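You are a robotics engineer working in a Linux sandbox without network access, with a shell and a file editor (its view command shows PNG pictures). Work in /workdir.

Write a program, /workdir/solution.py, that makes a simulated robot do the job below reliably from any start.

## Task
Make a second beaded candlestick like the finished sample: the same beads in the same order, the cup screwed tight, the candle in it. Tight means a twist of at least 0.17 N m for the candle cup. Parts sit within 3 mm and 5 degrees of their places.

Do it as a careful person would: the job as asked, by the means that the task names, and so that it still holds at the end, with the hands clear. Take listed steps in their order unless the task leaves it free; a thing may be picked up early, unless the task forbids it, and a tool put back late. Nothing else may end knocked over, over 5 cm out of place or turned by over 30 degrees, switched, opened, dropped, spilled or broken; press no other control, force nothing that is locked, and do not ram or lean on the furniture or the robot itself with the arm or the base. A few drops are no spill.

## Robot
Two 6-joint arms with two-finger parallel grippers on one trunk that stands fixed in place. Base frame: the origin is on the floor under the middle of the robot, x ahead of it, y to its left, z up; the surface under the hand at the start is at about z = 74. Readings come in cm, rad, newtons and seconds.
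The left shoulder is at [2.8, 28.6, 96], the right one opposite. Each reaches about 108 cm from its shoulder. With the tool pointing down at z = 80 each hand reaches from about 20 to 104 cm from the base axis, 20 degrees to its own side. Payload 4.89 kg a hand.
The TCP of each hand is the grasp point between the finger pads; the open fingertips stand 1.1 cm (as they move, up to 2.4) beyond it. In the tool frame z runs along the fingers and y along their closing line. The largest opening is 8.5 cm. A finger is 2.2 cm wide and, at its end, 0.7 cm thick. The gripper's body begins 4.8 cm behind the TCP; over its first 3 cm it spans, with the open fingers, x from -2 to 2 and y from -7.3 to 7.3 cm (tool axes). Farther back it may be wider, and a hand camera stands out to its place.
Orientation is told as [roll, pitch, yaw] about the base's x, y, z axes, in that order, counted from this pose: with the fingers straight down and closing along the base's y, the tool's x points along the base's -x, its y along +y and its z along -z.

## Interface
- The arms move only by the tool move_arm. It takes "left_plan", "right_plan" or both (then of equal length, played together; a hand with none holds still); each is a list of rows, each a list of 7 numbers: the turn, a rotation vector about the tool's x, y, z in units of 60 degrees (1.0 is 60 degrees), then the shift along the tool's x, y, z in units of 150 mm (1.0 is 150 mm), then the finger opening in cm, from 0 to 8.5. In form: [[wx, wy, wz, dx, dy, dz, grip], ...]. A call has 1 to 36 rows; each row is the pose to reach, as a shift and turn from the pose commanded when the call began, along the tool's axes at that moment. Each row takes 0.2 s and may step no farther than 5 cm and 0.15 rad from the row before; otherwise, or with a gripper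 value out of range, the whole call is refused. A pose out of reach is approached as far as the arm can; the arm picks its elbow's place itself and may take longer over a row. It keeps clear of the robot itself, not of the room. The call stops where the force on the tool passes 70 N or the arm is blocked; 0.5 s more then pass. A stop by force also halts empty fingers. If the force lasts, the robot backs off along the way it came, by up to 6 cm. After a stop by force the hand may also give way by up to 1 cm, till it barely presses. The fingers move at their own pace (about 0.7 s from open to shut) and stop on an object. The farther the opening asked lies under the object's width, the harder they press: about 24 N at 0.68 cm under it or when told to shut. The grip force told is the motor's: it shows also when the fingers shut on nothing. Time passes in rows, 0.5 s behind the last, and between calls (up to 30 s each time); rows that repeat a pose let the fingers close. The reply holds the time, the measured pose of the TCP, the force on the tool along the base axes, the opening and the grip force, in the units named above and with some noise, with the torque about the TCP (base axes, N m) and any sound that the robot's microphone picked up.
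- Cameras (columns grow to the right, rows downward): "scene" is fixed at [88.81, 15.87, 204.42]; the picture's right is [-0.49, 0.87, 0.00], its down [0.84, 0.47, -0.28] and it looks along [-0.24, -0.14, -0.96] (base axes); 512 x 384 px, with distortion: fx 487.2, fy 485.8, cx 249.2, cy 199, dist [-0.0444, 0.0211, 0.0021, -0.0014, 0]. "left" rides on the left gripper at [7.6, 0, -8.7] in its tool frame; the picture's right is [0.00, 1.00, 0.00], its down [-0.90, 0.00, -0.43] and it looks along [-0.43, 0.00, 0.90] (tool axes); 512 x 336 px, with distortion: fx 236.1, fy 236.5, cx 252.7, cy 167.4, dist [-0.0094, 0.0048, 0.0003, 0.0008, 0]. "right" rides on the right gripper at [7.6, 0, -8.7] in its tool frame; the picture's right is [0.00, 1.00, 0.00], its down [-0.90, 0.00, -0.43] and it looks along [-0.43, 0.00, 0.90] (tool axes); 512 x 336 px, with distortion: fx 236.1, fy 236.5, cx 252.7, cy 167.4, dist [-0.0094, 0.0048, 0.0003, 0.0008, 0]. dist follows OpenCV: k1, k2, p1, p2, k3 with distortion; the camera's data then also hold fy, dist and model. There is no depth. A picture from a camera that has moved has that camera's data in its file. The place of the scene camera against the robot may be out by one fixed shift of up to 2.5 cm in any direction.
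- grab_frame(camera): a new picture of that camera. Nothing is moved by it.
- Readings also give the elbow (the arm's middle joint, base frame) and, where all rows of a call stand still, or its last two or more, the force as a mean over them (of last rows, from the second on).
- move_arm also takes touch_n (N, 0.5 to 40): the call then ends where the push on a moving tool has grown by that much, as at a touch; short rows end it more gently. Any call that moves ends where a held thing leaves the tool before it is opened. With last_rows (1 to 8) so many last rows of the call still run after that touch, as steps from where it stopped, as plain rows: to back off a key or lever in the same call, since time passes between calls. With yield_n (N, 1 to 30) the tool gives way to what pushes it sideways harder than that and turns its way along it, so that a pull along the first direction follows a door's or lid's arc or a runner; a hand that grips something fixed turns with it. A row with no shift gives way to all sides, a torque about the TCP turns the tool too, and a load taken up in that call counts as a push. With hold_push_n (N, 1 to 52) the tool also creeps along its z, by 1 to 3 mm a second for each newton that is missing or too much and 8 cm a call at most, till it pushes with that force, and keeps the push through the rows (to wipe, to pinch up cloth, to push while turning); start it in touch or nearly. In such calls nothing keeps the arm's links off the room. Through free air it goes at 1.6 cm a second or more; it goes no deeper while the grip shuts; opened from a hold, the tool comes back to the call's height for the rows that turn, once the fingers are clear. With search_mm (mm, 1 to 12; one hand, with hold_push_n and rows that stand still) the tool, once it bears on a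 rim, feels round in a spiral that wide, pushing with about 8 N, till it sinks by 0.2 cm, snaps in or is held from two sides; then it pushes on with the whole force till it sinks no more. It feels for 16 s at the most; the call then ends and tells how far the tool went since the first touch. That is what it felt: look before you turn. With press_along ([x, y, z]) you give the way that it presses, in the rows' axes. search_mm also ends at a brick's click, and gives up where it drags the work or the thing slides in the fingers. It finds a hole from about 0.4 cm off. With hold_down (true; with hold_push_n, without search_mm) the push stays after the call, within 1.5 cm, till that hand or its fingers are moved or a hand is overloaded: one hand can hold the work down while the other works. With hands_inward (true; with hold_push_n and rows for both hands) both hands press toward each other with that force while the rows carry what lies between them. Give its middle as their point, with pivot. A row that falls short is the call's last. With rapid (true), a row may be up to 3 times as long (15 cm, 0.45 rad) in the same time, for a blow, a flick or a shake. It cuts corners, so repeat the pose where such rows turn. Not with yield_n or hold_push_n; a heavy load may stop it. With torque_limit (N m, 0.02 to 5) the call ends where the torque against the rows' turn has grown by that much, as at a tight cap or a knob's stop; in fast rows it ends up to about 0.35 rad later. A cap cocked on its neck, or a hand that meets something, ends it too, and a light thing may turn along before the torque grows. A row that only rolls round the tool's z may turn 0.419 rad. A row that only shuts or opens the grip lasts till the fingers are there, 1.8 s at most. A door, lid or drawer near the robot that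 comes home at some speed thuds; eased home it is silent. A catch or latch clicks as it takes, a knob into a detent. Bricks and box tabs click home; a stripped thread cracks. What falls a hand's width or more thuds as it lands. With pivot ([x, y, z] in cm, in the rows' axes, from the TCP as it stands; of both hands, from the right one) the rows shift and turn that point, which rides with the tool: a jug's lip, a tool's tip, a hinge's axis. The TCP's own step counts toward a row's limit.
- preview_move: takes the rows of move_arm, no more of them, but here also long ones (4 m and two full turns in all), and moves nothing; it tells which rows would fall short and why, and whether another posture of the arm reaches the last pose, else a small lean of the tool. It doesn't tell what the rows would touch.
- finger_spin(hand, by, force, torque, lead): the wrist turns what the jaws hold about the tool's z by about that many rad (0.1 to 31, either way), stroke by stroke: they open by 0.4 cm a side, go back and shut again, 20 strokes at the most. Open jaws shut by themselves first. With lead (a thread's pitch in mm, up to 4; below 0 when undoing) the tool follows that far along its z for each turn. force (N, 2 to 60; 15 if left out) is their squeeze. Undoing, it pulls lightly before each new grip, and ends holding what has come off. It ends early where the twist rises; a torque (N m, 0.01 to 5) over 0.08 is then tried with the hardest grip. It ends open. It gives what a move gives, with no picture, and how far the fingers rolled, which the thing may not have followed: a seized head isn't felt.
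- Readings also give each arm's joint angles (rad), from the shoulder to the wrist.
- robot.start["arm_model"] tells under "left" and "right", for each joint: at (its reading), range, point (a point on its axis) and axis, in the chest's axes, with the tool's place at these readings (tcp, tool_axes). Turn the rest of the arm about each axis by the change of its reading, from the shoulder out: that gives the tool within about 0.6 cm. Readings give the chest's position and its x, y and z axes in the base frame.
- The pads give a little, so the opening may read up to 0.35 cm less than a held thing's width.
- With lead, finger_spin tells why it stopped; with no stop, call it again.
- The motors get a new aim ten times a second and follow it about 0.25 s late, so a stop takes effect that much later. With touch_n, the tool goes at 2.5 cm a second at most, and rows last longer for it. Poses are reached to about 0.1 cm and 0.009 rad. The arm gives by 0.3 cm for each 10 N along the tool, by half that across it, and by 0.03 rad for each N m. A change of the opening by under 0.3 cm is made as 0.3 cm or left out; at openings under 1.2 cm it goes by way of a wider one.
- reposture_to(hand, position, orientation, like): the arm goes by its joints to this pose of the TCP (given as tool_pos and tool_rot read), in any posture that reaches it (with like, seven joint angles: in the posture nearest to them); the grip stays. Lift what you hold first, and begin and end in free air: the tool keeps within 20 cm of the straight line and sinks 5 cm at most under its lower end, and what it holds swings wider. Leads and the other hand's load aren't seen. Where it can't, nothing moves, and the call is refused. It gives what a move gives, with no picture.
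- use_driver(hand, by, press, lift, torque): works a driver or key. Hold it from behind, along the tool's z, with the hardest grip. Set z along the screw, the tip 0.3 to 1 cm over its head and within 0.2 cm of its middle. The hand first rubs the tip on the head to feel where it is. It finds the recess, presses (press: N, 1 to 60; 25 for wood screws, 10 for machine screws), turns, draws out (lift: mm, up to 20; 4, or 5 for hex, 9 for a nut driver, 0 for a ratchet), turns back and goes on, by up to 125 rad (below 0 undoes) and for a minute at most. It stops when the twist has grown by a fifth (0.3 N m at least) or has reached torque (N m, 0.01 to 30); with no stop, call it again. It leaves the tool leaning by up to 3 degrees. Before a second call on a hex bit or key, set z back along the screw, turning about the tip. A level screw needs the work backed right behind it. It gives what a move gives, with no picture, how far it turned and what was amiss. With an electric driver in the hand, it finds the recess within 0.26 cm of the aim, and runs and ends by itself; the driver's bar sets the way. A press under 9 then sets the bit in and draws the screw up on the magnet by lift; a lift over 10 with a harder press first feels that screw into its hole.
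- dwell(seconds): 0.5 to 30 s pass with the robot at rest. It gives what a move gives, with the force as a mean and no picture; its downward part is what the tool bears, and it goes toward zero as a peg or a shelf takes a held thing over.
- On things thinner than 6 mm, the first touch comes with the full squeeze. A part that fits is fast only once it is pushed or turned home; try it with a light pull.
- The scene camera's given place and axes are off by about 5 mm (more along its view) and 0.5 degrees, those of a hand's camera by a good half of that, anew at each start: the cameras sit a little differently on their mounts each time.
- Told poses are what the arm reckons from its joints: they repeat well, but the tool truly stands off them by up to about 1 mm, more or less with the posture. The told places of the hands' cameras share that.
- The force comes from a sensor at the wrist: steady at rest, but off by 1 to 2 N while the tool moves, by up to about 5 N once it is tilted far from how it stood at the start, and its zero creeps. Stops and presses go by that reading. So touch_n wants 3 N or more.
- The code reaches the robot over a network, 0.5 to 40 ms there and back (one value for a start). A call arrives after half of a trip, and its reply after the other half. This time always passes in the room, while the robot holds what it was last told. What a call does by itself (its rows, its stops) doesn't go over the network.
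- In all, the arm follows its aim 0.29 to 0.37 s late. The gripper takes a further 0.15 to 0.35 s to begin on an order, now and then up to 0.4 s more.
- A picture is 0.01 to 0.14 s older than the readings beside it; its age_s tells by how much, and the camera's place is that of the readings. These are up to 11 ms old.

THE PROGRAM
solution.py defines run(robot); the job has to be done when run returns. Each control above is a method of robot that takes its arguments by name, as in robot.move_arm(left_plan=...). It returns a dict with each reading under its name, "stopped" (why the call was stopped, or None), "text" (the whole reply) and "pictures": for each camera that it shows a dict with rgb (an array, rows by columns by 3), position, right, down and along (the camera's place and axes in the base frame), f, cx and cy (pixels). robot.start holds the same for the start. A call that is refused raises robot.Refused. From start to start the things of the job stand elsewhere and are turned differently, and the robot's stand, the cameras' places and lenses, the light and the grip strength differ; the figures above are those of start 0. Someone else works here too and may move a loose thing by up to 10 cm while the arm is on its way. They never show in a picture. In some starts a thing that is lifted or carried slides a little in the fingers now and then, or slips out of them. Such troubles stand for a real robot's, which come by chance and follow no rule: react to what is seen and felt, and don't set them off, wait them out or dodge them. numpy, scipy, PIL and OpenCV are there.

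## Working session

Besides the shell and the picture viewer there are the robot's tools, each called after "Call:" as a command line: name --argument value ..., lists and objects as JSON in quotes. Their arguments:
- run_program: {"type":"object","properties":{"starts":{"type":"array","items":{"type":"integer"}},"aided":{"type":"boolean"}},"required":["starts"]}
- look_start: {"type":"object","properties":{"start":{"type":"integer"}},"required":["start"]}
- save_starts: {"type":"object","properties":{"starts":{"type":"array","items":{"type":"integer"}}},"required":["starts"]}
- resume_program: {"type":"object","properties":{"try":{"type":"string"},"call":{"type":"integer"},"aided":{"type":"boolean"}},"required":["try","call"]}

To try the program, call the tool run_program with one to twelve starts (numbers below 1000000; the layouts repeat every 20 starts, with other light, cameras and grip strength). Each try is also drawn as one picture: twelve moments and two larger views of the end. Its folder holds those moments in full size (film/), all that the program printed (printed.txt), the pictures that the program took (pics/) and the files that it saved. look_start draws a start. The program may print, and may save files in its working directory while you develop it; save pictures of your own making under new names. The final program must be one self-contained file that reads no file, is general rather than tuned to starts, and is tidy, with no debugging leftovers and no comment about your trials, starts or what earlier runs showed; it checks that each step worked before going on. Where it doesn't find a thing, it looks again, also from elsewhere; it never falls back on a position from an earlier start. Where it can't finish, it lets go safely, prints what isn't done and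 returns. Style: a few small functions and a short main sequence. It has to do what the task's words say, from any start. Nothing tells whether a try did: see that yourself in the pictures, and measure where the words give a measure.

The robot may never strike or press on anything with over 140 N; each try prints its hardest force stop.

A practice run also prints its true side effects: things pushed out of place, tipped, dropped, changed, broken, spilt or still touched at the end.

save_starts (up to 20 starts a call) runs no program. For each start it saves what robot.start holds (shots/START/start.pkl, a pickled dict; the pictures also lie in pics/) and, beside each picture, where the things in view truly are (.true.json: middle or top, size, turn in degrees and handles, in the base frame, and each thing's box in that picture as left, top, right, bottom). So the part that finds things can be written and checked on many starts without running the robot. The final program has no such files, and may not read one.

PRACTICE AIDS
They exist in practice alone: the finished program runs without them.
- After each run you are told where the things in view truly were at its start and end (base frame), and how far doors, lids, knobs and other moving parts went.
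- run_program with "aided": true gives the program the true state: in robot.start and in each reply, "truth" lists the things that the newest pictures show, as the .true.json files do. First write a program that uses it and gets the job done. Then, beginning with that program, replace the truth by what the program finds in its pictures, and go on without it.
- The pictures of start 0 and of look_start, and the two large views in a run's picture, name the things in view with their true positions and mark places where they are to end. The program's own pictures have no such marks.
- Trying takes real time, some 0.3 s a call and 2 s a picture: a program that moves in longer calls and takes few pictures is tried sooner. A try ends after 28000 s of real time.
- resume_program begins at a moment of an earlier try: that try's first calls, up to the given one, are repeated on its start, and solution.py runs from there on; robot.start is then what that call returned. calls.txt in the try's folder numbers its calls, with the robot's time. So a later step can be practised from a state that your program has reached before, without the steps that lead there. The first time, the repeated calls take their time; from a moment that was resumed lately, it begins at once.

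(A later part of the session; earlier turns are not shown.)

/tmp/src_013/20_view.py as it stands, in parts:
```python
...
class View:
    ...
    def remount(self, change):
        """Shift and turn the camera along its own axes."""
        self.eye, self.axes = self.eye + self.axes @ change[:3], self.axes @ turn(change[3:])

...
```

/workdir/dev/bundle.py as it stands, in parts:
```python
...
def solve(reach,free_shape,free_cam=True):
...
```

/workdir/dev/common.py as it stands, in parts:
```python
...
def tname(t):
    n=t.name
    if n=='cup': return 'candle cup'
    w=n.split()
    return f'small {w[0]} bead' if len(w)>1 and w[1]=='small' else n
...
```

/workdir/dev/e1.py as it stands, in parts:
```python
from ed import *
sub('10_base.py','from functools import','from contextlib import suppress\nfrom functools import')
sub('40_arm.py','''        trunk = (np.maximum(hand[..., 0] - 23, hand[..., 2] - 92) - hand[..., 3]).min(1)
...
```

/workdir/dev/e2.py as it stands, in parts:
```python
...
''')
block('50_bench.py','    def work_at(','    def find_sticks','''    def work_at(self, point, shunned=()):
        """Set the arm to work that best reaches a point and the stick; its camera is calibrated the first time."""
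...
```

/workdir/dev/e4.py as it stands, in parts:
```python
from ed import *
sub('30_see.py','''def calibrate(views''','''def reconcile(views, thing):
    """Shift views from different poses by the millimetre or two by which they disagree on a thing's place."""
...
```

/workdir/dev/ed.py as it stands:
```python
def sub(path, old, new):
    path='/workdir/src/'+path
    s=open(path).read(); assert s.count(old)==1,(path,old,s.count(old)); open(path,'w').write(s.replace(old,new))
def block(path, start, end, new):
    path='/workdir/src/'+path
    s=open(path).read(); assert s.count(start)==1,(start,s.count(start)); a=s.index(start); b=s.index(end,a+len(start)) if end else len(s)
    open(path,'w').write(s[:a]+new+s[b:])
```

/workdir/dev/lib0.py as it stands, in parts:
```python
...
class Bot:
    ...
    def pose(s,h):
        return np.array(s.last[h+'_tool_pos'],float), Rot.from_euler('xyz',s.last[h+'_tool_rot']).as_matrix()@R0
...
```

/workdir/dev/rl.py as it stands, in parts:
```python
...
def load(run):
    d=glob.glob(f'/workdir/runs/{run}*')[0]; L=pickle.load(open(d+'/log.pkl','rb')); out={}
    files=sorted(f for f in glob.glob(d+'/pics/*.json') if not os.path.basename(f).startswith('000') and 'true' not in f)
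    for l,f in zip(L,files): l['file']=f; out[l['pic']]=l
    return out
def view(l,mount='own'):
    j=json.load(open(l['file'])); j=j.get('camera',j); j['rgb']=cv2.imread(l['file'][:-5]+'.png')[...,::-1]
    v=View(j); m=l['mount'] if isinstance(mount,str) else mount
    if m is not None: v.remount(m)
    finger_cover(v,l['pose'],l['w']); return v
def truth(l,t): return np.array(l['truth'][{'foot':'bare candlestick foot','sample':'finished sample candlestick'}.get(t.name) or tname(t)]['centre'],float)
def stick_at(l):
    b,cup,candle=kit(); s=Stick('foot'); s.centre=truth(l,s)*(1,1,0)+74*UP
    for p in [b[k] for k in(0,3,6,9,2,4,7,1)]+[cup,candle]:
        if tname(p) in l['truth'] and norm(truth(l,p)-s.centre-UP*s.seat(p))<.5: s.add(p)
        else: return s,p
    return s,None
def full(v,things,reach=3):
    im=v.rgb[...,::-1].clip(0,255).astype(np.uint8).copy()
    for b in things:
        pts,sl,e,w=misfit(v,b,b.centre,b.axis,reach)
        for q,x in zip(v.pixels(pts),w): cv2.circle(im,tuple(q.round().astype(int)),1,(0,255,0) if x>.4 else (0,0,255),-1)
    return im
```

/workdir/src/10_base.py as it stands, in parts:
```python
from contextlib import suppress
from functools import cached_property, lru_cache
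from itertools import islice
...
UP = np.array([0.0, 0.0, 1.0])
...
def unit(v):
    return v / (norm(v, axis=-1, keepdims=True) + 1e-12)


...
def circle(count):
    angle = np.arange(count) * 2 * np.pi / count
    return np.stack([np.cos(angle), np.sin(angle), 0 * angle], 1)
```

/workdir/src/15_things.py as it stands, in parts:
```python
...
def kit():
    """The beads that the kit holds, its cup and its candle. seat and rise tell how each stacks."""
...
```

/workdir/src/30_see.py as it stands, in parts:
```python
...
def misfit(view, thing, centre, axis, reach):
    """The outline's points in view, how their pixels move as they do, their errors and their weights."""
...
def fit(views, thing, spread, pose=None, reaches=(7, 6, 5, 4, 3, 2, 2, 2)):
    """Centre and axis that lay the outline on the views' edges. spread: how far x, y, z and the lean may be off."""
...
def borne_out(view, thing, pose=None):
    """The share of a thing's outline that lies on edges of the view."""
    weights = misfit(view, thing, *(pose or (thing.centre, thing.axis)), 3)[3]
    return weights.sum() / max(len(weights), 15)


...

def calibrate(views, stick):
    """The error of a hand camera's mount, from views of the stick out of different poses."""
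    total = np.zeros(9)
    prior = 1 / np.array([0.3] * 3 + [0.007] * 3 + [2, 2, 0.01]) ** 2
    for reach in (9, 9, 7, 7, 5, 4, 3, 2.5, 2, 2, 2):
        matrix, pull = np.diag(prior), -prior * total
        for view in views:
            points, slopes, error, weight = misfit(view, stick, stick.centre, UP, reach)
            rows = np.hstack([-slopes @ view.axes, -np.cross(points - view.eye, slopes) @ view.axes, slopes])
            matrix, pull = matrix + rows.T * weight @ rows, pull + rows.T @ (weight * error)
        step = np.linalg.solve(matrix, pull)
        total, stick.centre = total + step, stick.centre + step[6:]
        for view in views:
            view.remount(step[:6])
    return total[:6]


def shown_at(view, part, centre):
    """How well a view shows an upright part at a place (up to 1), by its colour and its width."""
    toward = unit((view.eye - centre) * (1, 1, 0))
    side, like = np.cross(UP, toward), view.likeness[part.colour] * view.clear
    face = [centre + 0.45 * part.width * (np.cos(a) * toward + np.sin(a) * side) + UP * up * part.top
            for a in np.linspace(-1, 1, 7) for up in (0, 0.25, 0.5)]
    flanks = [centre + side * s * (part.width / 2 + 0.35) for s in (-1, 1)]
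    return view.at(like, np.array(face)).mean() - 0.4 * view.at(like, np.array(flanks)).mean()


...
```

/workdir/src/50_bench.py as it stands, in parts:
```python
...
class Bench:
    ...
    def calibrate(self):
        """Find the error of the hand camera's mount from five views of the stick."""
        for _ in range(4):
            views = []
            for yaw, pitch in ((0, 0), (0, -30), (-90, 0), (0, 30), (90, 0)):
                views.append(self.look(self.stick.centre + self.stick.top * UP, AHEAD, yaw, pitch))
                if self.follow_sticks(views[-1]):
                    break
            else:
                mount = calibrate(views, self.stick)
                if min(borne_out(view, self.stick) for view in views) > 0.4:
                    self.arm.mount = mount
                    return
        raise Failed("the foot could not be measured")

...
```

View /tmp/a.png

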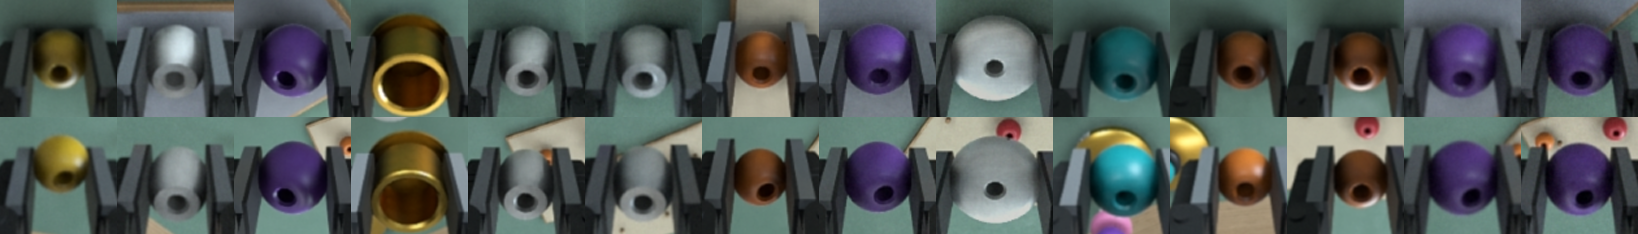

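```bash
cd /workdir/dev && grep "calibrate" ../runs/025_start576/notes.txt | cut -c1-150; grep -B2 "check_hold FAILED" ../runs/025_start576/notes.txt | cut -c1-220; cat > t24.py <<'EOF'
from rl import *
import re
R=[]
for d in sorted(glob.glob('/workdir/runs/02[45]_*')):
    L=load(d.split('/')[-1]); lines=open(d+'/notes.txt').read().split('\n'); pk=None
    for line in lines:
        m=re.search(r" p(\d+) pick_up \('(.*?) \[.*'offset', (\[.*?\]), 'stem', (\[.*?\]), (.*)\)",line)
        if m: pk=m
        m=re.search(r" p(\d+) check_hold",line)
        if m:
            b,cup,candle=kit(); part=[p for p in b+[cup,candle] if p.name==pk[2]][0]
            a,l=L[int(pk[1])],L[int(m[1])]; v=view(l); pos,rot=l['pose']; off=np.array(eval(pk[3])); pose=pos+rot@off,unit(rot@eval(pk[4]))
            o=[(truth(x,part)-x['pose'][0])@x['pose'][1] for x in(a,l)]; t=l['truth'][tname(part)]['tilt']; t=min(t,180-t)
            row=[d[-3:],part.name,'FAIL' in line,t,norm(o[1]-o[0])]
            for lean in(.03,.08):
                c,ax=fit([v],part,(.04,.04,.2,lean),pose); row+=[np.degrees(np.arccos(ax[2])),norm(c-pose[0]),borne_out(v,part,(c,ax))]
            R.append(row)
pickle.dump(R,open('/tmp/t24.pkl','wb'))
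for r in R:
    if r[2] or r[3]>4 or r[5]>5 or r[6]>.2 or r[8]>6.5: print(r[:3],np.round(r[3:],2))
print(len(R))
EOF
python3 t24.py
```

```text
  40.5 c17 p7 calibrate ('right', [0.142, 0.306, 0.145, 0.003, 0.005, 0.003], 'foot [75.9, -1.15, 74.01] tilt 0.0 err [-0.0, 0.05] true tilt 0')
 113.7 c56 p21 calibrate ('left', [0.49, 0.537, 0.25, -0.001, -0.022, -0.016], 'foot [75.86, -1.26, 74.0] tilt 0.0 err [-0.04, -0.06] true tilt 0')
 148.8 c78 p28 best_grasp ('yaw -0 pitch 0 off', [0.0, 0.0, 1.61])
 156.7 c83 p29 pick_up ('teal round bead [78.2, 25.71, 75.18] tilt 0.0 err [-0.1, 0.11, -4.02] true tilt 0', 'offset', [0.04, 0.1, 1.66], 'stem', [0.0, 0.0, -1.0], 2.88)
 160.6 c85 p30 check_hold FAILED the teal round bead has slid in the fingers
--
 595.1 c349 p77 best_grasp ('yaw 7 pitch 0 off', [0.0, 0.0, 1.66])
 602.8 c354 p78 pick_up ('orange small bead [88.47, 28.9, 74.89] tilt 0.0 err [0.07, -0.1, -4.11] true tilt 1', 'offset', [-0.01, -0.05, 1.67], 'stem', [-0.0, 0.0, -1.0], 2.28)
 606.5 c356 p79 check_hold FAILED the orange small bead has slid in the fingers
--
 627.1 c367 p82 best_grasp ('yaw 68 pitch 0 off', [0.0, 0.0, 1.66])
 634.9 c372 p83 pick_up ('orange small bead [77.58, 24.22, 74.89] tilt 0.0 err [0.08, -0.08, -4.11] true tilt 1', 'offset', [-0.04, 0.0, 1.62], 'stem', [-0.0, 0.0, -1.0], 2.28)
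 637.8 c374 p84 check_hold FAILED the orange small bead has slid in the fingers
['541', 'yellow small bead', True] [10.    0.59  0.34  0.27  0.12  1.96  0.24  0.11]
['541', 'cup', False] [0.   0.09 5.25 0.08 0.6  5.34 0.08 0.62]
['543', 'white barrel bead', True] [0.   0.43 0.91 0.17 0.23 9.79 0.13 0.28]
['548', 'cup', False] [1.   0.08 1.18 0.23 0.61 1.35 0.23 0.6 ]
['550', 'cup', False] [0.   0.09 1.11 0.22 0.54 1.29 0.23 0.54]
['552', 'purple round bead', True] [13.    0.13  7.53  0.07  0.67 10.27  0.07  0.76]
['557', 'orange small bead', False] [14.    0.04  5.51  0.04  0.42 11.87  0.05  0.51]
['557', 'orange small bead', False] [14.    0.08  3.57  0.08  0.4  13.35  0.08  0.51]
['557', 'cup', False] [1.   0.19 5.73 0.09 0.66 5.95 0.1  0.68]
['557', 'cup', True] [1.   0.22 6.05 0.1  0.64 6.32 0.11 0.66]
['559', 'white barrel bead', True] [3.   0.26 2.21 0.34 0.7  3.23 0.37 0.74]
['564', 'white barrel bead', True] [0.   0.49 0.46 0.36 0.71 0.85 0.36 0.7 ]
['564', 'orange small bead', True] [17.    0.04  8.7   0.03  0.56 12.78  0.03  0.7 ]
['567', 'cup', False] [0.   0.05 5.5  0.14 0.61 5.9  0.16 0.62]
['567', 'cup', False] [0.   0.11 5.88 0.15 0.61 6.24 0.17 0.63]
['569', 'purple round bead', True] [13.    0.08  9.7   0.04  0.75 10.82  0.04  0.81]
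['569', 'white disc bead', True] [0.   0.23 0.86 0.31 0.78 1.45 0.29 0.79]
['576', 'teal round bead', True] [0.   0.05 0.47 0.06 0.14 2.25 0.06 0.14]
['576', 'orange small bead', True] [1.   0.14 0.27 0.05 0.17 1.6  0.05 0.18]
['576', 'orange small bead', True] [1.   0.1  0.3  0.03 0.15 1.17 0.01 0.15]
389
```

```bash
cd /workdir/dev && cat > t25.py <<'EOF'
from rl import *
ims=[]
for run in('025_start576','024_start556'):
    L=load(run); vs=[view(L[k],None) for k in range(17,22)]
    s,_=stick_at(L[21]); print(s.centre,len(s.parts),[ (L[k]['cam'],L[k]['pose'][0].round(1).tolist()) for k in range(17,22)])
    m=calibrate(vs,s); print(m,[round(borne_out(v,s),2) for v in vs])
    ims.append(np.hstack([cv2.resize(full(v,[s])[:280,130:390],None,fx=1.2,fy=1.2) for v in vs]))
cv2.imwrite('/tmp/a.png',np.vstack(ims))
EOF
python3 t25.py
```

```text
[75.9 -1.2 74. ] 1 [('left', [75.8, -1.2, 97.0]), ('left', [75.5, -0.6, 97.1]), ('left', [75.5, -0.7, 97.1]), ('left', [74.5, 0.3, 96.4]), ('left', [75.4, -0.6, 97.0])]
[-0.344  0.584  0.331  0.001  0.001  0.003] [np.float64(0.69), np.float64(0.72), np.float64(0.7), np.float64(0.72), np.float64(0.74)]
[75.9 -1.2 74. ] 1 [('left', [75.9, -1.2, 97.1]), ('left', [75.7, -1.0, 97.1]), ('left', [75.7, -1.0, 97.1]), ('left', [74.2, 0.0, 96.4]), ('left', [75.6, -0.8, 97.0])]
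[-0.154  0.02   0.457 -0.004 -0.001  0.001] [np.float64(0.7), np.float64(0.68), np.float64(0.68), np.float64(0.71), np.float64(0.75)]
```

View /tmp/a.png

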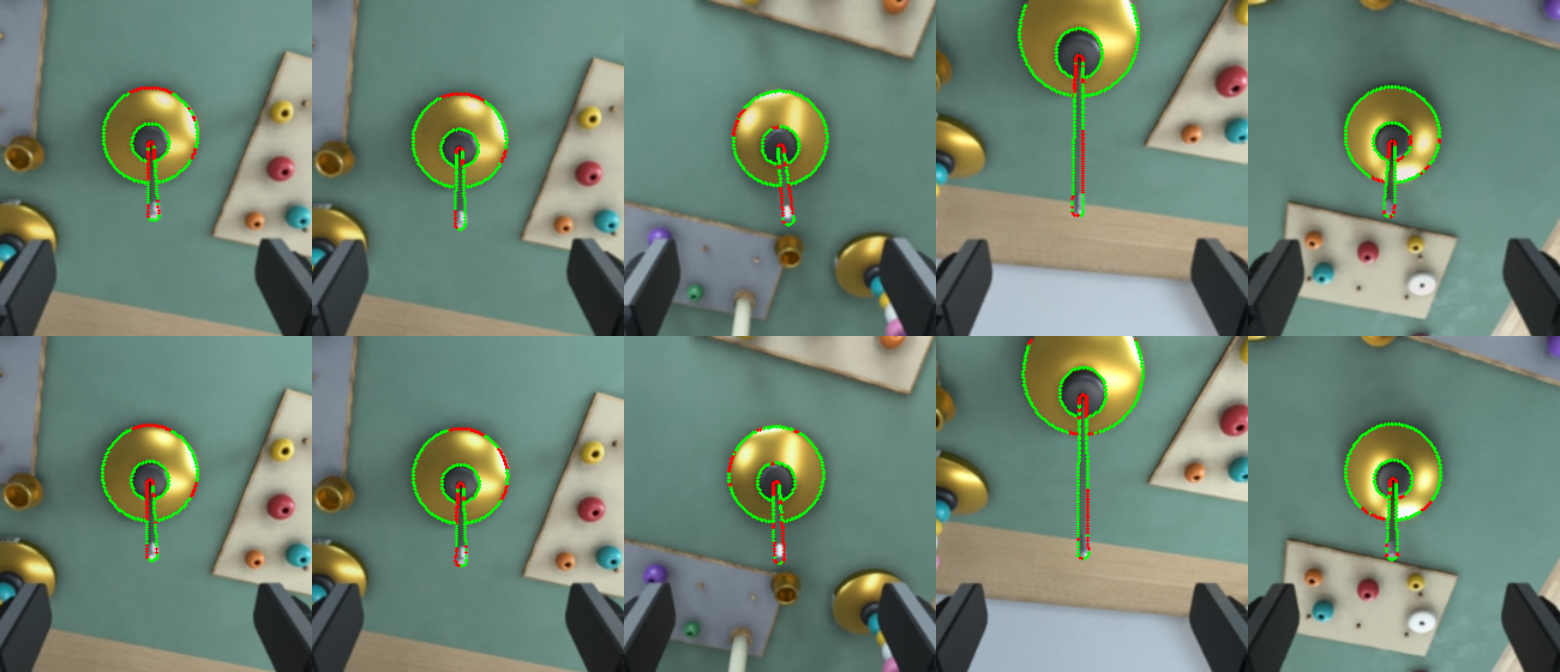

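```bash
cd /workdir/dev && cat > t26.py <<'EOF'
from rl import *
import re,copy
def cal(views, stick, first):
    views=[copy.copy(v) for v in views]; centre=stick.centre
    total = np.zeros(9); step=np.append(first,np.zeros(3))
    prior = 1 / np.array([0.3] * 3 + [0.007] * 3 + [2, 2, 0.01]) ** 2
    for reach in (9, 9, 7, 7, 5, 4, 3, 2.5, 2, 2, 2,3):
        total, centre = total + step, centre + step[6:]
        matrix, pull = np.diag(prior), -prior * total; ev=[]
        for view in views:
            view.remount(step[:6])
            points, slopes, error, weight = misfit(view, stick, centre, UP, reach)
            rows = np.hstack([-slopes @ view.axes, -np.cross(points - view.eye, slopes) @ view.axes, slopes])
            matrix, pull = matrix + rows.T * weight @ rows, pull + rows.T @ (weight * error); ev.append(weight.mean())
        step = np.linalg.solve(matrix, pull)
    return np.mean(ev),total[:6]
for d in (sorted(glob.glob('/workdir/runs/02[45]_*'))+sorted(glob.glob('/workdir/runs/014_*')))[int(sys.argv[1])::2]:
    L=load(d.split('/')[-1])
    for line in open(d+'/notes.txt'):
        m=re.search(r" p(\d+) calibrate \('(\w+)', (\[.*?\])",line)
        if not m: continue
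        k=int(m[1]); vs=[view(L[j],None) for j in range(k-4,k+1)]; [v.likeness for v in vs]
        s,_=stick_at(L[k]); s.centre=fit(vs[-1:],s.foot,(.5,.5,.01,.001),(s.centre,UP))[0]*(1,1,0)+74*UP
        res=[cal(vs,s,np.array([x,0,0,0,-x/33,0])) for x in(0,-.5,.5)]
        own=np.array(eval(m[3])); best=max(res,key=lambda r:r[0])
        s.centre=fit(vs,s.foot,(.5,.5,.01,.001),(s.centre,UP))[0]*(1,1,0)+74*UP
        res2=[cal(vs,s,np.array([x,0,0,0,-x/33,0])) for x in(0,-.5,.5)]; best=max(res+res2,key=lambda r:r[0])
        print(d[-3:],m[2][0],'run off %.2f'%norm((own-best[1])[:3]),*['%.3f/%.2f'%(r[0],norm((r[1]-best[1])[:3])) for r in res+res2],best[1].round(3))
EOF
(OMP_NUM_THREADS=1 python3 t26.py 0 > /tmp/o0 & OMP_NUM_THREADS=1 python3 t26.py 1 > /tmp/o1; wait); cat /tmp/o0 /tmp/o1
```

```text
541 l run off 0.00 0.640/0.00 0.638/0.01 0.438/1.07 0.638/0.00 0.639/0.01 0.639/0.01 [-0.167  0.053  0.131 -0.002  0.002 -0.001]
543 r run off 0.00 0.765/0.00 0.765/0.01 0.765/0.00 0.765/0.00 0.765/0.01 0.765/0.00 [ 0.4    0.302  0.205 -0.003 -0.002  0.003]
543 l run off 0.01 0.714/0.01 0.715/0.00 0.538/0.71 0.713/0.01 0.713/0.00 0.714/0.03 [-0.101  0.113  0.604 -0.002  0.006 -0.002]
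548 l run off 0.00 0.657/0.00 0.656/0.01 0.656/0.01 0.657/0.00 0.657/0.01 0.656/0.01 [-0.029 -0.041  0.377  0.003  0.004  0.   ]
552 r run off 0.01 0.793/0.01 0.534/0.84 0.793/0.00 0.793/0.01 0.793/0.01 0.793/0.00 [ 0.454  0.074 -0.139 -0.002 -0.005  0.004]
552 l run off 0.04 0.660/0.04 0.659/0.07 0.663/0.00 0.663/0.02 0.663/0.03 0.661/0.03 [-0.092 -0.2   -0.258  0.005  0.003 -0.001]
555 r run off 0.00 0.782/0.00 0.644/0.31 0.782/0.01 0.782/0.00 0.781/0.01 0.781/0.01 [ 0.018 -0.066 -0.41   0.002 -0.     0.002]
555 l run off 0.00 0.705/0.00 0.704/0.00 0.705/0.00 0.705/0.00 0.705/0.00 0.706/0.00 [ 0.009 -0.056  0.055 -0.001  0.001 -0.002]
557 r run off 0.01 0.781/0.01 0.781/0.00 0.780/0.00 0.780/0.01 0.781/0.00 0.781/0.00 [ 0.191  0.153  0.121  0.001  0.001 -0.001]
557 l run off 0.32 0.667/0.32 0.704/0.02 0.491/1.11 0.704/0.01 0.706/0.00 0.681/0.22 [-0.201  0.262  0.542  0.002  0.005  0.   ]
563 r run off 0.01 0.755/0.01 0.527/0.74 0.755/0.01 0.756/0.01 0.756/0.00 0.755/0.01 [ 0.031 -0.192 -0.267  0.002  0.003  0.005]
563 l run off 0.01 0.701/0.01 0.698/0.04 0.702/0.00 0.702/0.01 0.700/0.00 0.699/0.02 [ 0.294 -0.173  0.258  0.005 -0.    -0.006]
567 r run off 0.00 0.771/0.00 0.771/0.01 0.771/0.01 0.771/0.00 0.770/0.00 0.771/0.00 [ 0.027  0.292  0.062  0.002  0.006 -0.005]
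567 l run off 0.01 0.724/0.01 0.722/0.00 0.724/0.02 0.724/0.01 0.725/0.00 0.725/0.02 [ 0.001  0.154 -0.484  0.003  0.002  0.   ]
569 r run off 0.01 0.763/0.01 0.764/0.01 0.764/0.00 0.763/0.01 0.764/0.00 0.764/0.00 [-0.215 -0.025  0.124  0.005  0.007 -0.007]
569 l run off 0.01 0.722/0.01 0.722/0.00 0.721/0.02 0.722/0.01 0.723/0.00 0.722/0.01 [ 0.122  0.293 -0.232  0.007 -0.007 -0.003]
576 r run off 0.00 0.788/0.00 0.789/0.01 0.789/0.00 0.789/0.00 0.788/0.01 0.789/0.00 [0.141 0.306 0.145 0.003 0.005 0.003]
576 l run off 0.11 0.525/0.10 0.534/0.00 0.521/0.20 0.527/0.10 0.536/0.00 0.522/0.19 [ 0.421  0.463  0.293 -0.003 -0.02  -0.015]
520 r run off 0.00 0.776/0.00 0.776/0.01 0.776/0.01 0.776/0.00 0.776/0.01 0.776/0.01 [ 0.049 -0.049 -0.004  0.    -0.001  0.002]
520 l run off 0.00 0.744/0.00 0.744/0.01 0.744/0.01 0.744/0.00 0.744/0.01 0.744/0.00 [ 0.062  0.094  0.101 -0.004  0.002 -0.001]
522 r run off 0.01 0.803/0.01 0.803/0.00 0.802/0.01 0.803/0.00 0.804/0.00 0.802/0.01 [ 0.011  0.372  0.247  0.003  0.005 -0.001]
522 l run off 0.00 0.721/0.01 0.722/0.01 0.721/0.01 0.722/0.00 0.722/0.01 0.721/0.01 [-0.294 -0.048 -0.375  0.004 -0.     0.002]
525 r run off 0.07 0.775/0.10 0.776/0.11 0.775/0.10 0.781/0.01 0.781/0.01 0.782/0.00 [ 0.06   0.363 -0.019  0.006  0.007  0.002]
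525 l run off 0.01 0.736/0.01 0.736/0.00 0.736/0.01 0.736/0.01 0.736/0.00 0.736/0.01 [0.108 0.313 0.342 0.005 0.002 0.002]
527 r run off 0.32 0.598/0.31 0.757/0.00 0.500/1.07 0.758/0.00 0.759/0.00 0.756/0.01 [-0.161  0.12   0.337 -0.002 -0.003  0.007]
527 l run off 0.01 0.697/0.01 0.696/0.02 0.697/0.02 0.698/0.00 0.697/0.02 0.697/0.01 [ 0.272  0.142 -0.843 -0.003 -0.006  0.   ]
531 r run off 0.01 0.788/0.01 0.788/0.01 0.788/0.00 0.788/0.01 0.788/0.01 0.788/0.00 [ 0.193  0.12   0.666  0.004 -0.001  0.002]
531 l run off 0.02 0.655/0.02 0.641/0.08 0.657/0.01 0.658/0.01 0.657/0.02 0.658/0.00 [ 0.128 -0.072  0.322  0.004  0.006 -0.005]
535 r run off 0.00 0.755/0.00 0.753/0.03 0.756/0.01 0.756/0.00 0.756/0.01 0.756/0.01 [-0.095 -0.224 -0.003 -0.001  0.005  0.002]
535 l run off 0.00 0.708/0.01 0.709/0.00 0.515/0.71 0.709/0.01 0.708/0.00 0.710/0.00 [-0.023  0.123  0.156 -0.001 -0.     0.002]
542 r run off 0.01 0.769/0.00 0.769/0.04 0.770/0.00 0.770/0.01 0.769/0.04 0.770/0.00 [ 0.475  0.421 -0.122  0.    -0.001  0.003]
542 l run off 0.00 0.716/0.00 0.715/0.00 0.566/0.57 0.715/0.00 0.716/0.00 0.715/0.03 [-0.173  0.035  0.16   0.002 -0.001  0.   ]
545 r run off 0.01 0.793/0.01 0.793/0.03 0.793/0.00 0.793/0.01 0.793/0.02 0.793/0.00 [ 0.     0.364 -0.507  0.002  0.005  0.   ]
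545 l run off 0.01 0.676/0.01 0.676/0.01 0.677/0.00 0.676/0.01 0.676/0.01 0.675/0.01 [-0.189 -0.019 -0.347 -0.003  0.001 -0.003]
550 r run off 0.01 0.737/0.01 0.736/0.01 0.737/0.01 0.737/0.01 0.738/0.00 0.737/0.01 [-0.114 -0.002  0.386  0.004 -0.001 -0.003]
550 l run off 0.01 0.657/0.01 0.658/0.01 0.474/1.07 0.659/0.00 0.657/0.00 0.655/0.03 [-0.303  0.131 -0.192  0.003  0.003 -0.005]
553 r run off 0.01 0.789/0.01 0.789/0.00 0.549/0.73 0.789/0.01 0.790/0.00 0.789/0.01 [-0.097 -0.024  0.566 -0.001 -0.001 -0.002]
553 l run off 0.01 0.659/0.01 0.658/0.00 0.659/0.00 0.660/0.01 0.660/0.00 0.658/0.01 [0.145 0.098 0.267 0.002 0.004 0.   ]
556 r run off 0.00 0.760/0.00 0.759/0.01 0.759/0.01 0.758/0.00 0.759/0.01 0.758/0.01 [-0.174 -0.001 -0.193 -0.003  0.003 -0.005]
556 l run off 0.45 0.569/0.43 0.703/0.00 0.526/0.96 0.703/0.02 0.703/0.03 0.582/0.33 [-0.156  0.05   0.46  -0.003 -0.001  0.001]
559 r run off 0.01 0.760/0.01 0.761/0.00 0.761/0.01 0.761/0.01 0.761/0.00 0.760/0.01 [-0.003 -0.004 -0.301  0.002 -0.    -0.004]
559 l run off 0.00 0.737/0.00 0.735/0.01 0.552/0.83 0.735/0.00 0.736/0.00 0.733/0.04 [-0.102  0.266  0.028  0.     0.007  0.005]
564 l run off 0.23 0.679/0.24 0.683/0.14 0.681/0.22 0.701/0.00 0.698/0.01 0.679/0.27 [-0.039 -0.315 -0.004  0.003  0.007 -0.005]
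564 r run off 0.00 0.693/0.00 0.691/0.01 0.693/0.00 0.692/0.00 0.692/0.00 0.691/0.00 [0.161 0.052 0.212 0.002 0.002 0.003]
568 l run off 0.01 0.684/0.01 0.684/0.00 0.628/0.19 0.684/0.01 0.684/0.00 0.680/0.03 [-0.142  0.027 -0.181 -0.     0.004 -0.002]
568 r run off 0.01 0.660/0.01 0.660/0.00 0.660/0.00 0.659/0.01 0.660/0.00 0.660/0.00 [0.017 0.068 0.181 0.005 0.003 0.005]
574 r run off 0.02 0.773/0.02 0.506/1.04 0.773/0.01 0.774/0.01 0.774/0.00 0.773/0.01 [ 0.25  -0.205  0.396  0.005  0.    -0.002]
574 l run off 0.00 0.709/0.00 0.708/0.01 0.709/0.01 0.708/0.00 0.708/0.01 0.709/0.01 [-0.19  -0.348  0.052 -0.002  0.004 -0.002]
579 r run off 0.01 0.776/0.01 0.778/0.01 0.499/1.08 0.777/0.01 0.776/0.01 0.778/0.00 [-0.004  0.239  0.503  0.002 -0.007  0.   ]
579 l run off 0.04 0.696/0.04 0.698/0.00 0.696/0.06 0.696/0.04 0.697/0.01 0.695/0.06 [ 0.409  0.097 -0.232 -0.004  0.006 -0.001]
521 l run off 0.00 0.659/0.00 0.659/0.01 0.592/0.29 0.658/0.00 0.658/0.01 0.659/0.01 [-0.051  0.079 -0.047 -0.003  0.001 -0.007]
521 r run off 0.36 0.531/0.41 0.717/0.04 0.506/1.02 0.717/0.01 0.717/0.00 0.505/1.02 [-0.395 -0.194  0.592  0.002 -0.002  0.003]
524 l run off 0.00 0.658/0.00 0.658/0.01 0.529/0.43 0.658/0.00 0.657/0.01 0.657/0.01 [-0.034  0.107  0.308 -0.002  0.002  0.002]
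524 r run off 0.01 0.708/0.01 0.708/0.00 0.708/0.01 0.708/0.01 0.708/0.00 0.708/0.00 [-0.014  0.384  0.057  0.005  0.001 -0.003]
526 r run off 0.01 0.758/0.01 0.758/0.00 0.757/0.01 0.758/0.01 0.759/0.00 0.758/0.01 [ 0.031  0.095 -0.275 -0.002  0.003  0.002]
526 l run off 0.01 0.698/0.01 0.699/0.00 0.695/0.10 0.698/0.01 0.698/0.00 0.698/0.03 [-0.111  0.001  0.157 -0.001  0.004  0.002]
529 r run off 0.01 0.747/0.01 0.487/0.81 0.747/0.00 0.747/0.01 0.747/0.02 0.747/0.00 [ 0.021  0.05  -0.637  0.001  0.001  0.   ]
529 l run off 0.02 0.706/0.02 0.708/0.00 0.662/0.11 0.707/0.01 0.708/0.00 0.541/0.52 [ 0.082  0.461 -0.036 -0.003 -0.    -0.001]
534 r run off 0.00 0.772/0.00 0.566/0.59 0.772/0.01 0.773/0.00 0.772/0.01 0.772/0.01 [ 0.018 -0.181 -0.199  0.004 -0.002 -0.002]
534 l run off 0.01 0.677/0.00 0.677/0.01 0.539/0.55 0.677/0.00 0.677/0.01 0.676/0.01 [ 0.095 -0.08   0.774 -0.008 -0.     0.003]
538 r run off 0.36 0.555/0.32 0.489/0.69 0.737/0.01 0.737/0.01 0.484/0.71 0.739/0.00 [ 0.16  -0.094 -0.32   0.002  0.005  0.002]
538 l run off 0.08 0.717/0.08 0.728/0.01 0.495/1.15 0.729/0.00 0.727/0.01 0.726/0.02 [-0.1    0.127  0.483 -0.001 -0.004  0.006]
```

```bash
cd /workdir/dev && cat > e5.py <<'EOF'
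from ed import *
block('30_see.py','def calibrate(views','def shown_at','''def fit_mount(views, stick, centre):
    """The error of a hand camera's mount and the stick's centre that suit its views, and how well they do (0 to 1)."""
    views, total = [copy(view) for view in views], np.zeros(9)
    prior = 1 / np.array([0.3] * 3 + [0.007] * 3 + [2, 2, 0.01]) ** 2
    for reach in (9, 9, 7, 7, 5, 4, 3, 2.5, 2, 2, 2):
        matrix, pull = np.diag(prior), -prior * total
        for view in views:
            points, slopes, error, weight = misfit(view, stick, centre, UP, reach)
            rows = np.hstack([-slopes @ view.axes, -np.cross(points - view.eye, slopes) @ view.axes, slopes])
            matrix, pull = matrix + rows.T * weight @ rows, pull + rows.T @ (weight * error)
        step = np.linalg.solve(matrix, pull)
        total, centre = total + step, centre + step[6:]
        for view in views:
            view.remount(step[:6])
    return total[:6], centre, [borne_out(view, stick, (centre, UP)) for view in views]


''')
sub('10_base.py','from functools import','from copy import copy\nfrom functools import')
sub('50_bench.py','''                mount = calibrate(views, self.stick)
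                if min(borne_out(view, self.stick) for view in views) > 0.4:
                    self.arm.mount = mount
                    return
''','''                middle = fit(views, self.stick.foot, (0.5, 0.5, 0.01, 0.001), (self.stick.centre, UP))[0]
                fits = [fit_mount(views, self.stick, start) for start in (middle, *(middle + 0.4 * circle(6)))]
                mount, centre, shares = max(fits, key=lambda found: sum(found[2]))
                if min(shares) > 0.4:
                    self.arm.mount, self.stick.centre = mount, centre
                    return
''')
EOF
python3 e5.py; cat > t27.py <<'EOF'
from rl import *
import re
for run,cam in (('025_start576','left'),('024_start556','left'),('024_start557','left'),('014_start527','right'),('014_start521','right'),('014_start538','right'),('025_start564','left')):
    L=load(run)
    for line in open(f'/workdir/runs/{run}/notes.txt'):
        m=re.search(r" p(\d+) calibrate \('(\w+)', (\[.*?\])",line)
        if not m or m[2]!=cam: continue
        k=int(m[1]); vs=[view(L[j],None) for j in range(k-4,k+1)]; [v.likeness for v in vs]
        s,_=stick_at(L[k]); s.centre=fit(vs[-1:],s.foot,(.5,.5,.01,.001),(s.centre,UP))[0]*(1,1,0)+74*UP
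        t=time.time(); middle=fit(vs,s.foot,(.5,.5,.01,.001),(s.centre,UP))[0]
        fits=[fit_mount(vs,s,c) for c in(middle,*(middle+.4*circle(6)))]
        print(run,[round(float(np.mean(f[2])),2) for f in fits],max(fits,key=lambda f:sum(f[2]))[0],round(time.time()-t,1))
EOF
python3 t27.py
```

```text
025_start576 [0.53, 0.53, 0.54, 0.54, 0.3, 0.31, 0.43] [ 0.387  0.442  0.318 -0.004 -0.019 -0.015] 2.5
024_start556 [0.68, 0.68, 0.68, 0.68, 0.68, 0.52, 0.68] [-0.16  -0.048  0.487 -0.005 -0.     0.001] 2.4
024_start557 [0.68, 0.68, 0.68, 0.68, 0.63, 0.37, 0.68] [-0.197  0.065  0.756 -0.001  0.005  0.   ] 2.0
014_start527 [0.76, 0.76, 0.76, 0.76, 0.76, 0.75, 0.71] [-0.158  0.118  0.338 -0.002 -0.003  0.007] 2.0
014_start521 [0.72, 0.51, 0.72, 0.72, 0.72, 0.72, 0.51] [-0.389 -0.196  0.591  0.002 -0.002  0.003] 2.5
014_start538 [0.74, 0.74, 0.69, 0.5, 0.48, 0.74, 0.74] [ 0.167 -0.094 -0.325  0.002  0.005  0.002] 2.0
025_start564 [0.66, 0.66, 0.66, 0.66, 0.66, 0.66, 0.66] [-0.024  0.319 -0.077  0.02   0.007 -0.005] 2.0
```

```bash
cd /workdir/dev && cat > t27.py <<'EOF'
from rl import *
import re
for run,cam in (('025_start576','left'),('024_start556','left'),('024_start557','left'),('014_start527','right'),('014_start521','right'),('014_start538','right'),('025_start564','left')):
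    L=load(run)
    for line in open(f'/workdir/runs/{run}/notes.txt'):
        m=re.search(r" p(\d+) calibrate \('(\w+)', (\[.*?\])",line)
        if not m or m[2]!=cam: continue
        k=int(m[1]); vs=[view(L[j],None) for j in range(k-4,k+1)]; [v.likeness for v in vs]
        s,_=stick_at(L[k]); c0=s.centre
        own=[fit([v],s.foot,(.5,.5,.01,.001),(c0,UP))[0]*(1,1,0)+74*UP for v in vs]
        middle=(own[2]+own[4])/2
        fits=[fit_mount(vs,s,c) for c in(middle,*(middle+.3*circle(6)))]
        print(run,(middle-c0).round(2),[round(float(np.mean(f[2])),2) for f in fits],max(fits,key=lambda f:sum(f[2]))[0])
        fits=[fit_mount(vs,s,c) for c in(*own,np.mean(own,0))]
        print('   ',(np.array(own)-c0)[:,:2].round(1).tolist(),[round(float(np.mean(f[2])),2) for f in fits],max(fits,key=lambda f:sum(f[2]))[0])
EOF
python3 t27.py
```

```text
025_start576 [-0.02 -0.05  0.  ] [0.72, 0.72, 0.72, 0.71, 0.55, 0.53, 0.54] [-0.349  0.603  0.325  0.001  0.001  0.003]
    [[-0.4, 0.5], [-0.4, 0.5], [0.6, 0.4], [-0.5, 0.6], [-0.6, -0.5]] [0.71, 0.71, 0.72, 0.72, 0.52, 0.72] [-0.345  0.615  0.318  0.001  0.001  0.003]
024_start556 [-0.07  0.    0.  ] [0.7, 0.7, 0.7, 0.7, 0.7, 0.55, 0.7] [-0.155  0.022  0.456 -0.004 -0.001  0.001]
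    [[-0.2, 0.2], [-0.2, 0.2], [0.2, 0.1], [-0.2, 0.3], [-0.4, -0.1]] [0.7, 0.7, 0.7, 0.7, 0.57, 0.7] [-0.155  0.023  0.456 -0.004 -0.001  0.001]
024_start557 [0.09 0.07 0.  ] [0.7, 0.7, 0.7, 0.7, 0.7, 0.7, 0.7] [-0.198  0.264  0.539  0.002  0.005  0.   ]
    [[-0.2, 0.2], [-0.2, 0.2], [0.3, 0.3], [-0.2, 0.3], [-0.2, -0.2]] [0.7, 0.7, 0.71, 0.7, 0.67, 0.7] [-0.199  0.265  0.54   0.002  0.005  0.   ]
014_start527 [-0.   -0.18  0.  ] [0.76, 0.76, 0.76, 0.76, 0.76, 0.76, 0.52] [-0.159  0.121  0.335 -0.002 -0.003  0.007]
    [[-0.3, -0.1], [-0.3, -0.1], [0.1, 0.1], [-0.3, -0.2], [-0.1, -0.5]] [0.76, 0.76, 0.76, 0.76, 0.6, 0.76] [-0.159  0.122  0.335 -0.002 -0.003  0.007]
014_start521 [-0.05 -0.16  0.  ] [0.5, 0.51, 0.51, 0.72, 0.72, 0.51, 0.51] [-0.389 -0.195  0.589  0.002 -0.002  0.003]
    [[-0.2, 0.2], [-0.2, 0.2], [0.2, 0.1], [-0.3, 0.2], [-0.3, -0.5]] [0.72, 0.72, 0.51, 0.72, 0.53, 0.71] [-0.388 -0.196  0.591  0.002 -0.002  0.003]
014_start538 [-0.04 -0.04  0.  ] [0.74, 0.74, 0.74, 0.5, 0.7, 0.74, 0.74] [ 0.167 -0.095 -0.323  0.002  0.005  0.002]
    [[0.5, -0.2], [0.3, -0.3], [-0.1, -0.4], [0.5, -0.2], [0.0, 0.3]] [0.74, 0.74, 0.74, 0.74, 0.55, 0.74] [ 0.167 -0.094 -0.326  0.002  0.005  0.002]
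025_start564 [-0.05 -0.04  0.  ] [0.68, 0.7, 0.67, 0.68, 0.68, 0.67, 0.7] [-0.039 -0.31  -0.003  0.003  0.007 -0.005]
    [[0.2, -0.4], [0.1, -0.4], [-0.4, -0.4], [0.3, -0.3], [0.3, 0.3]] [0.7, 0.7, 0.68, 0.7, 0.68, 0.7] [-0.04  -0.315 -0.003  0.003  0.007 -0.005]
```

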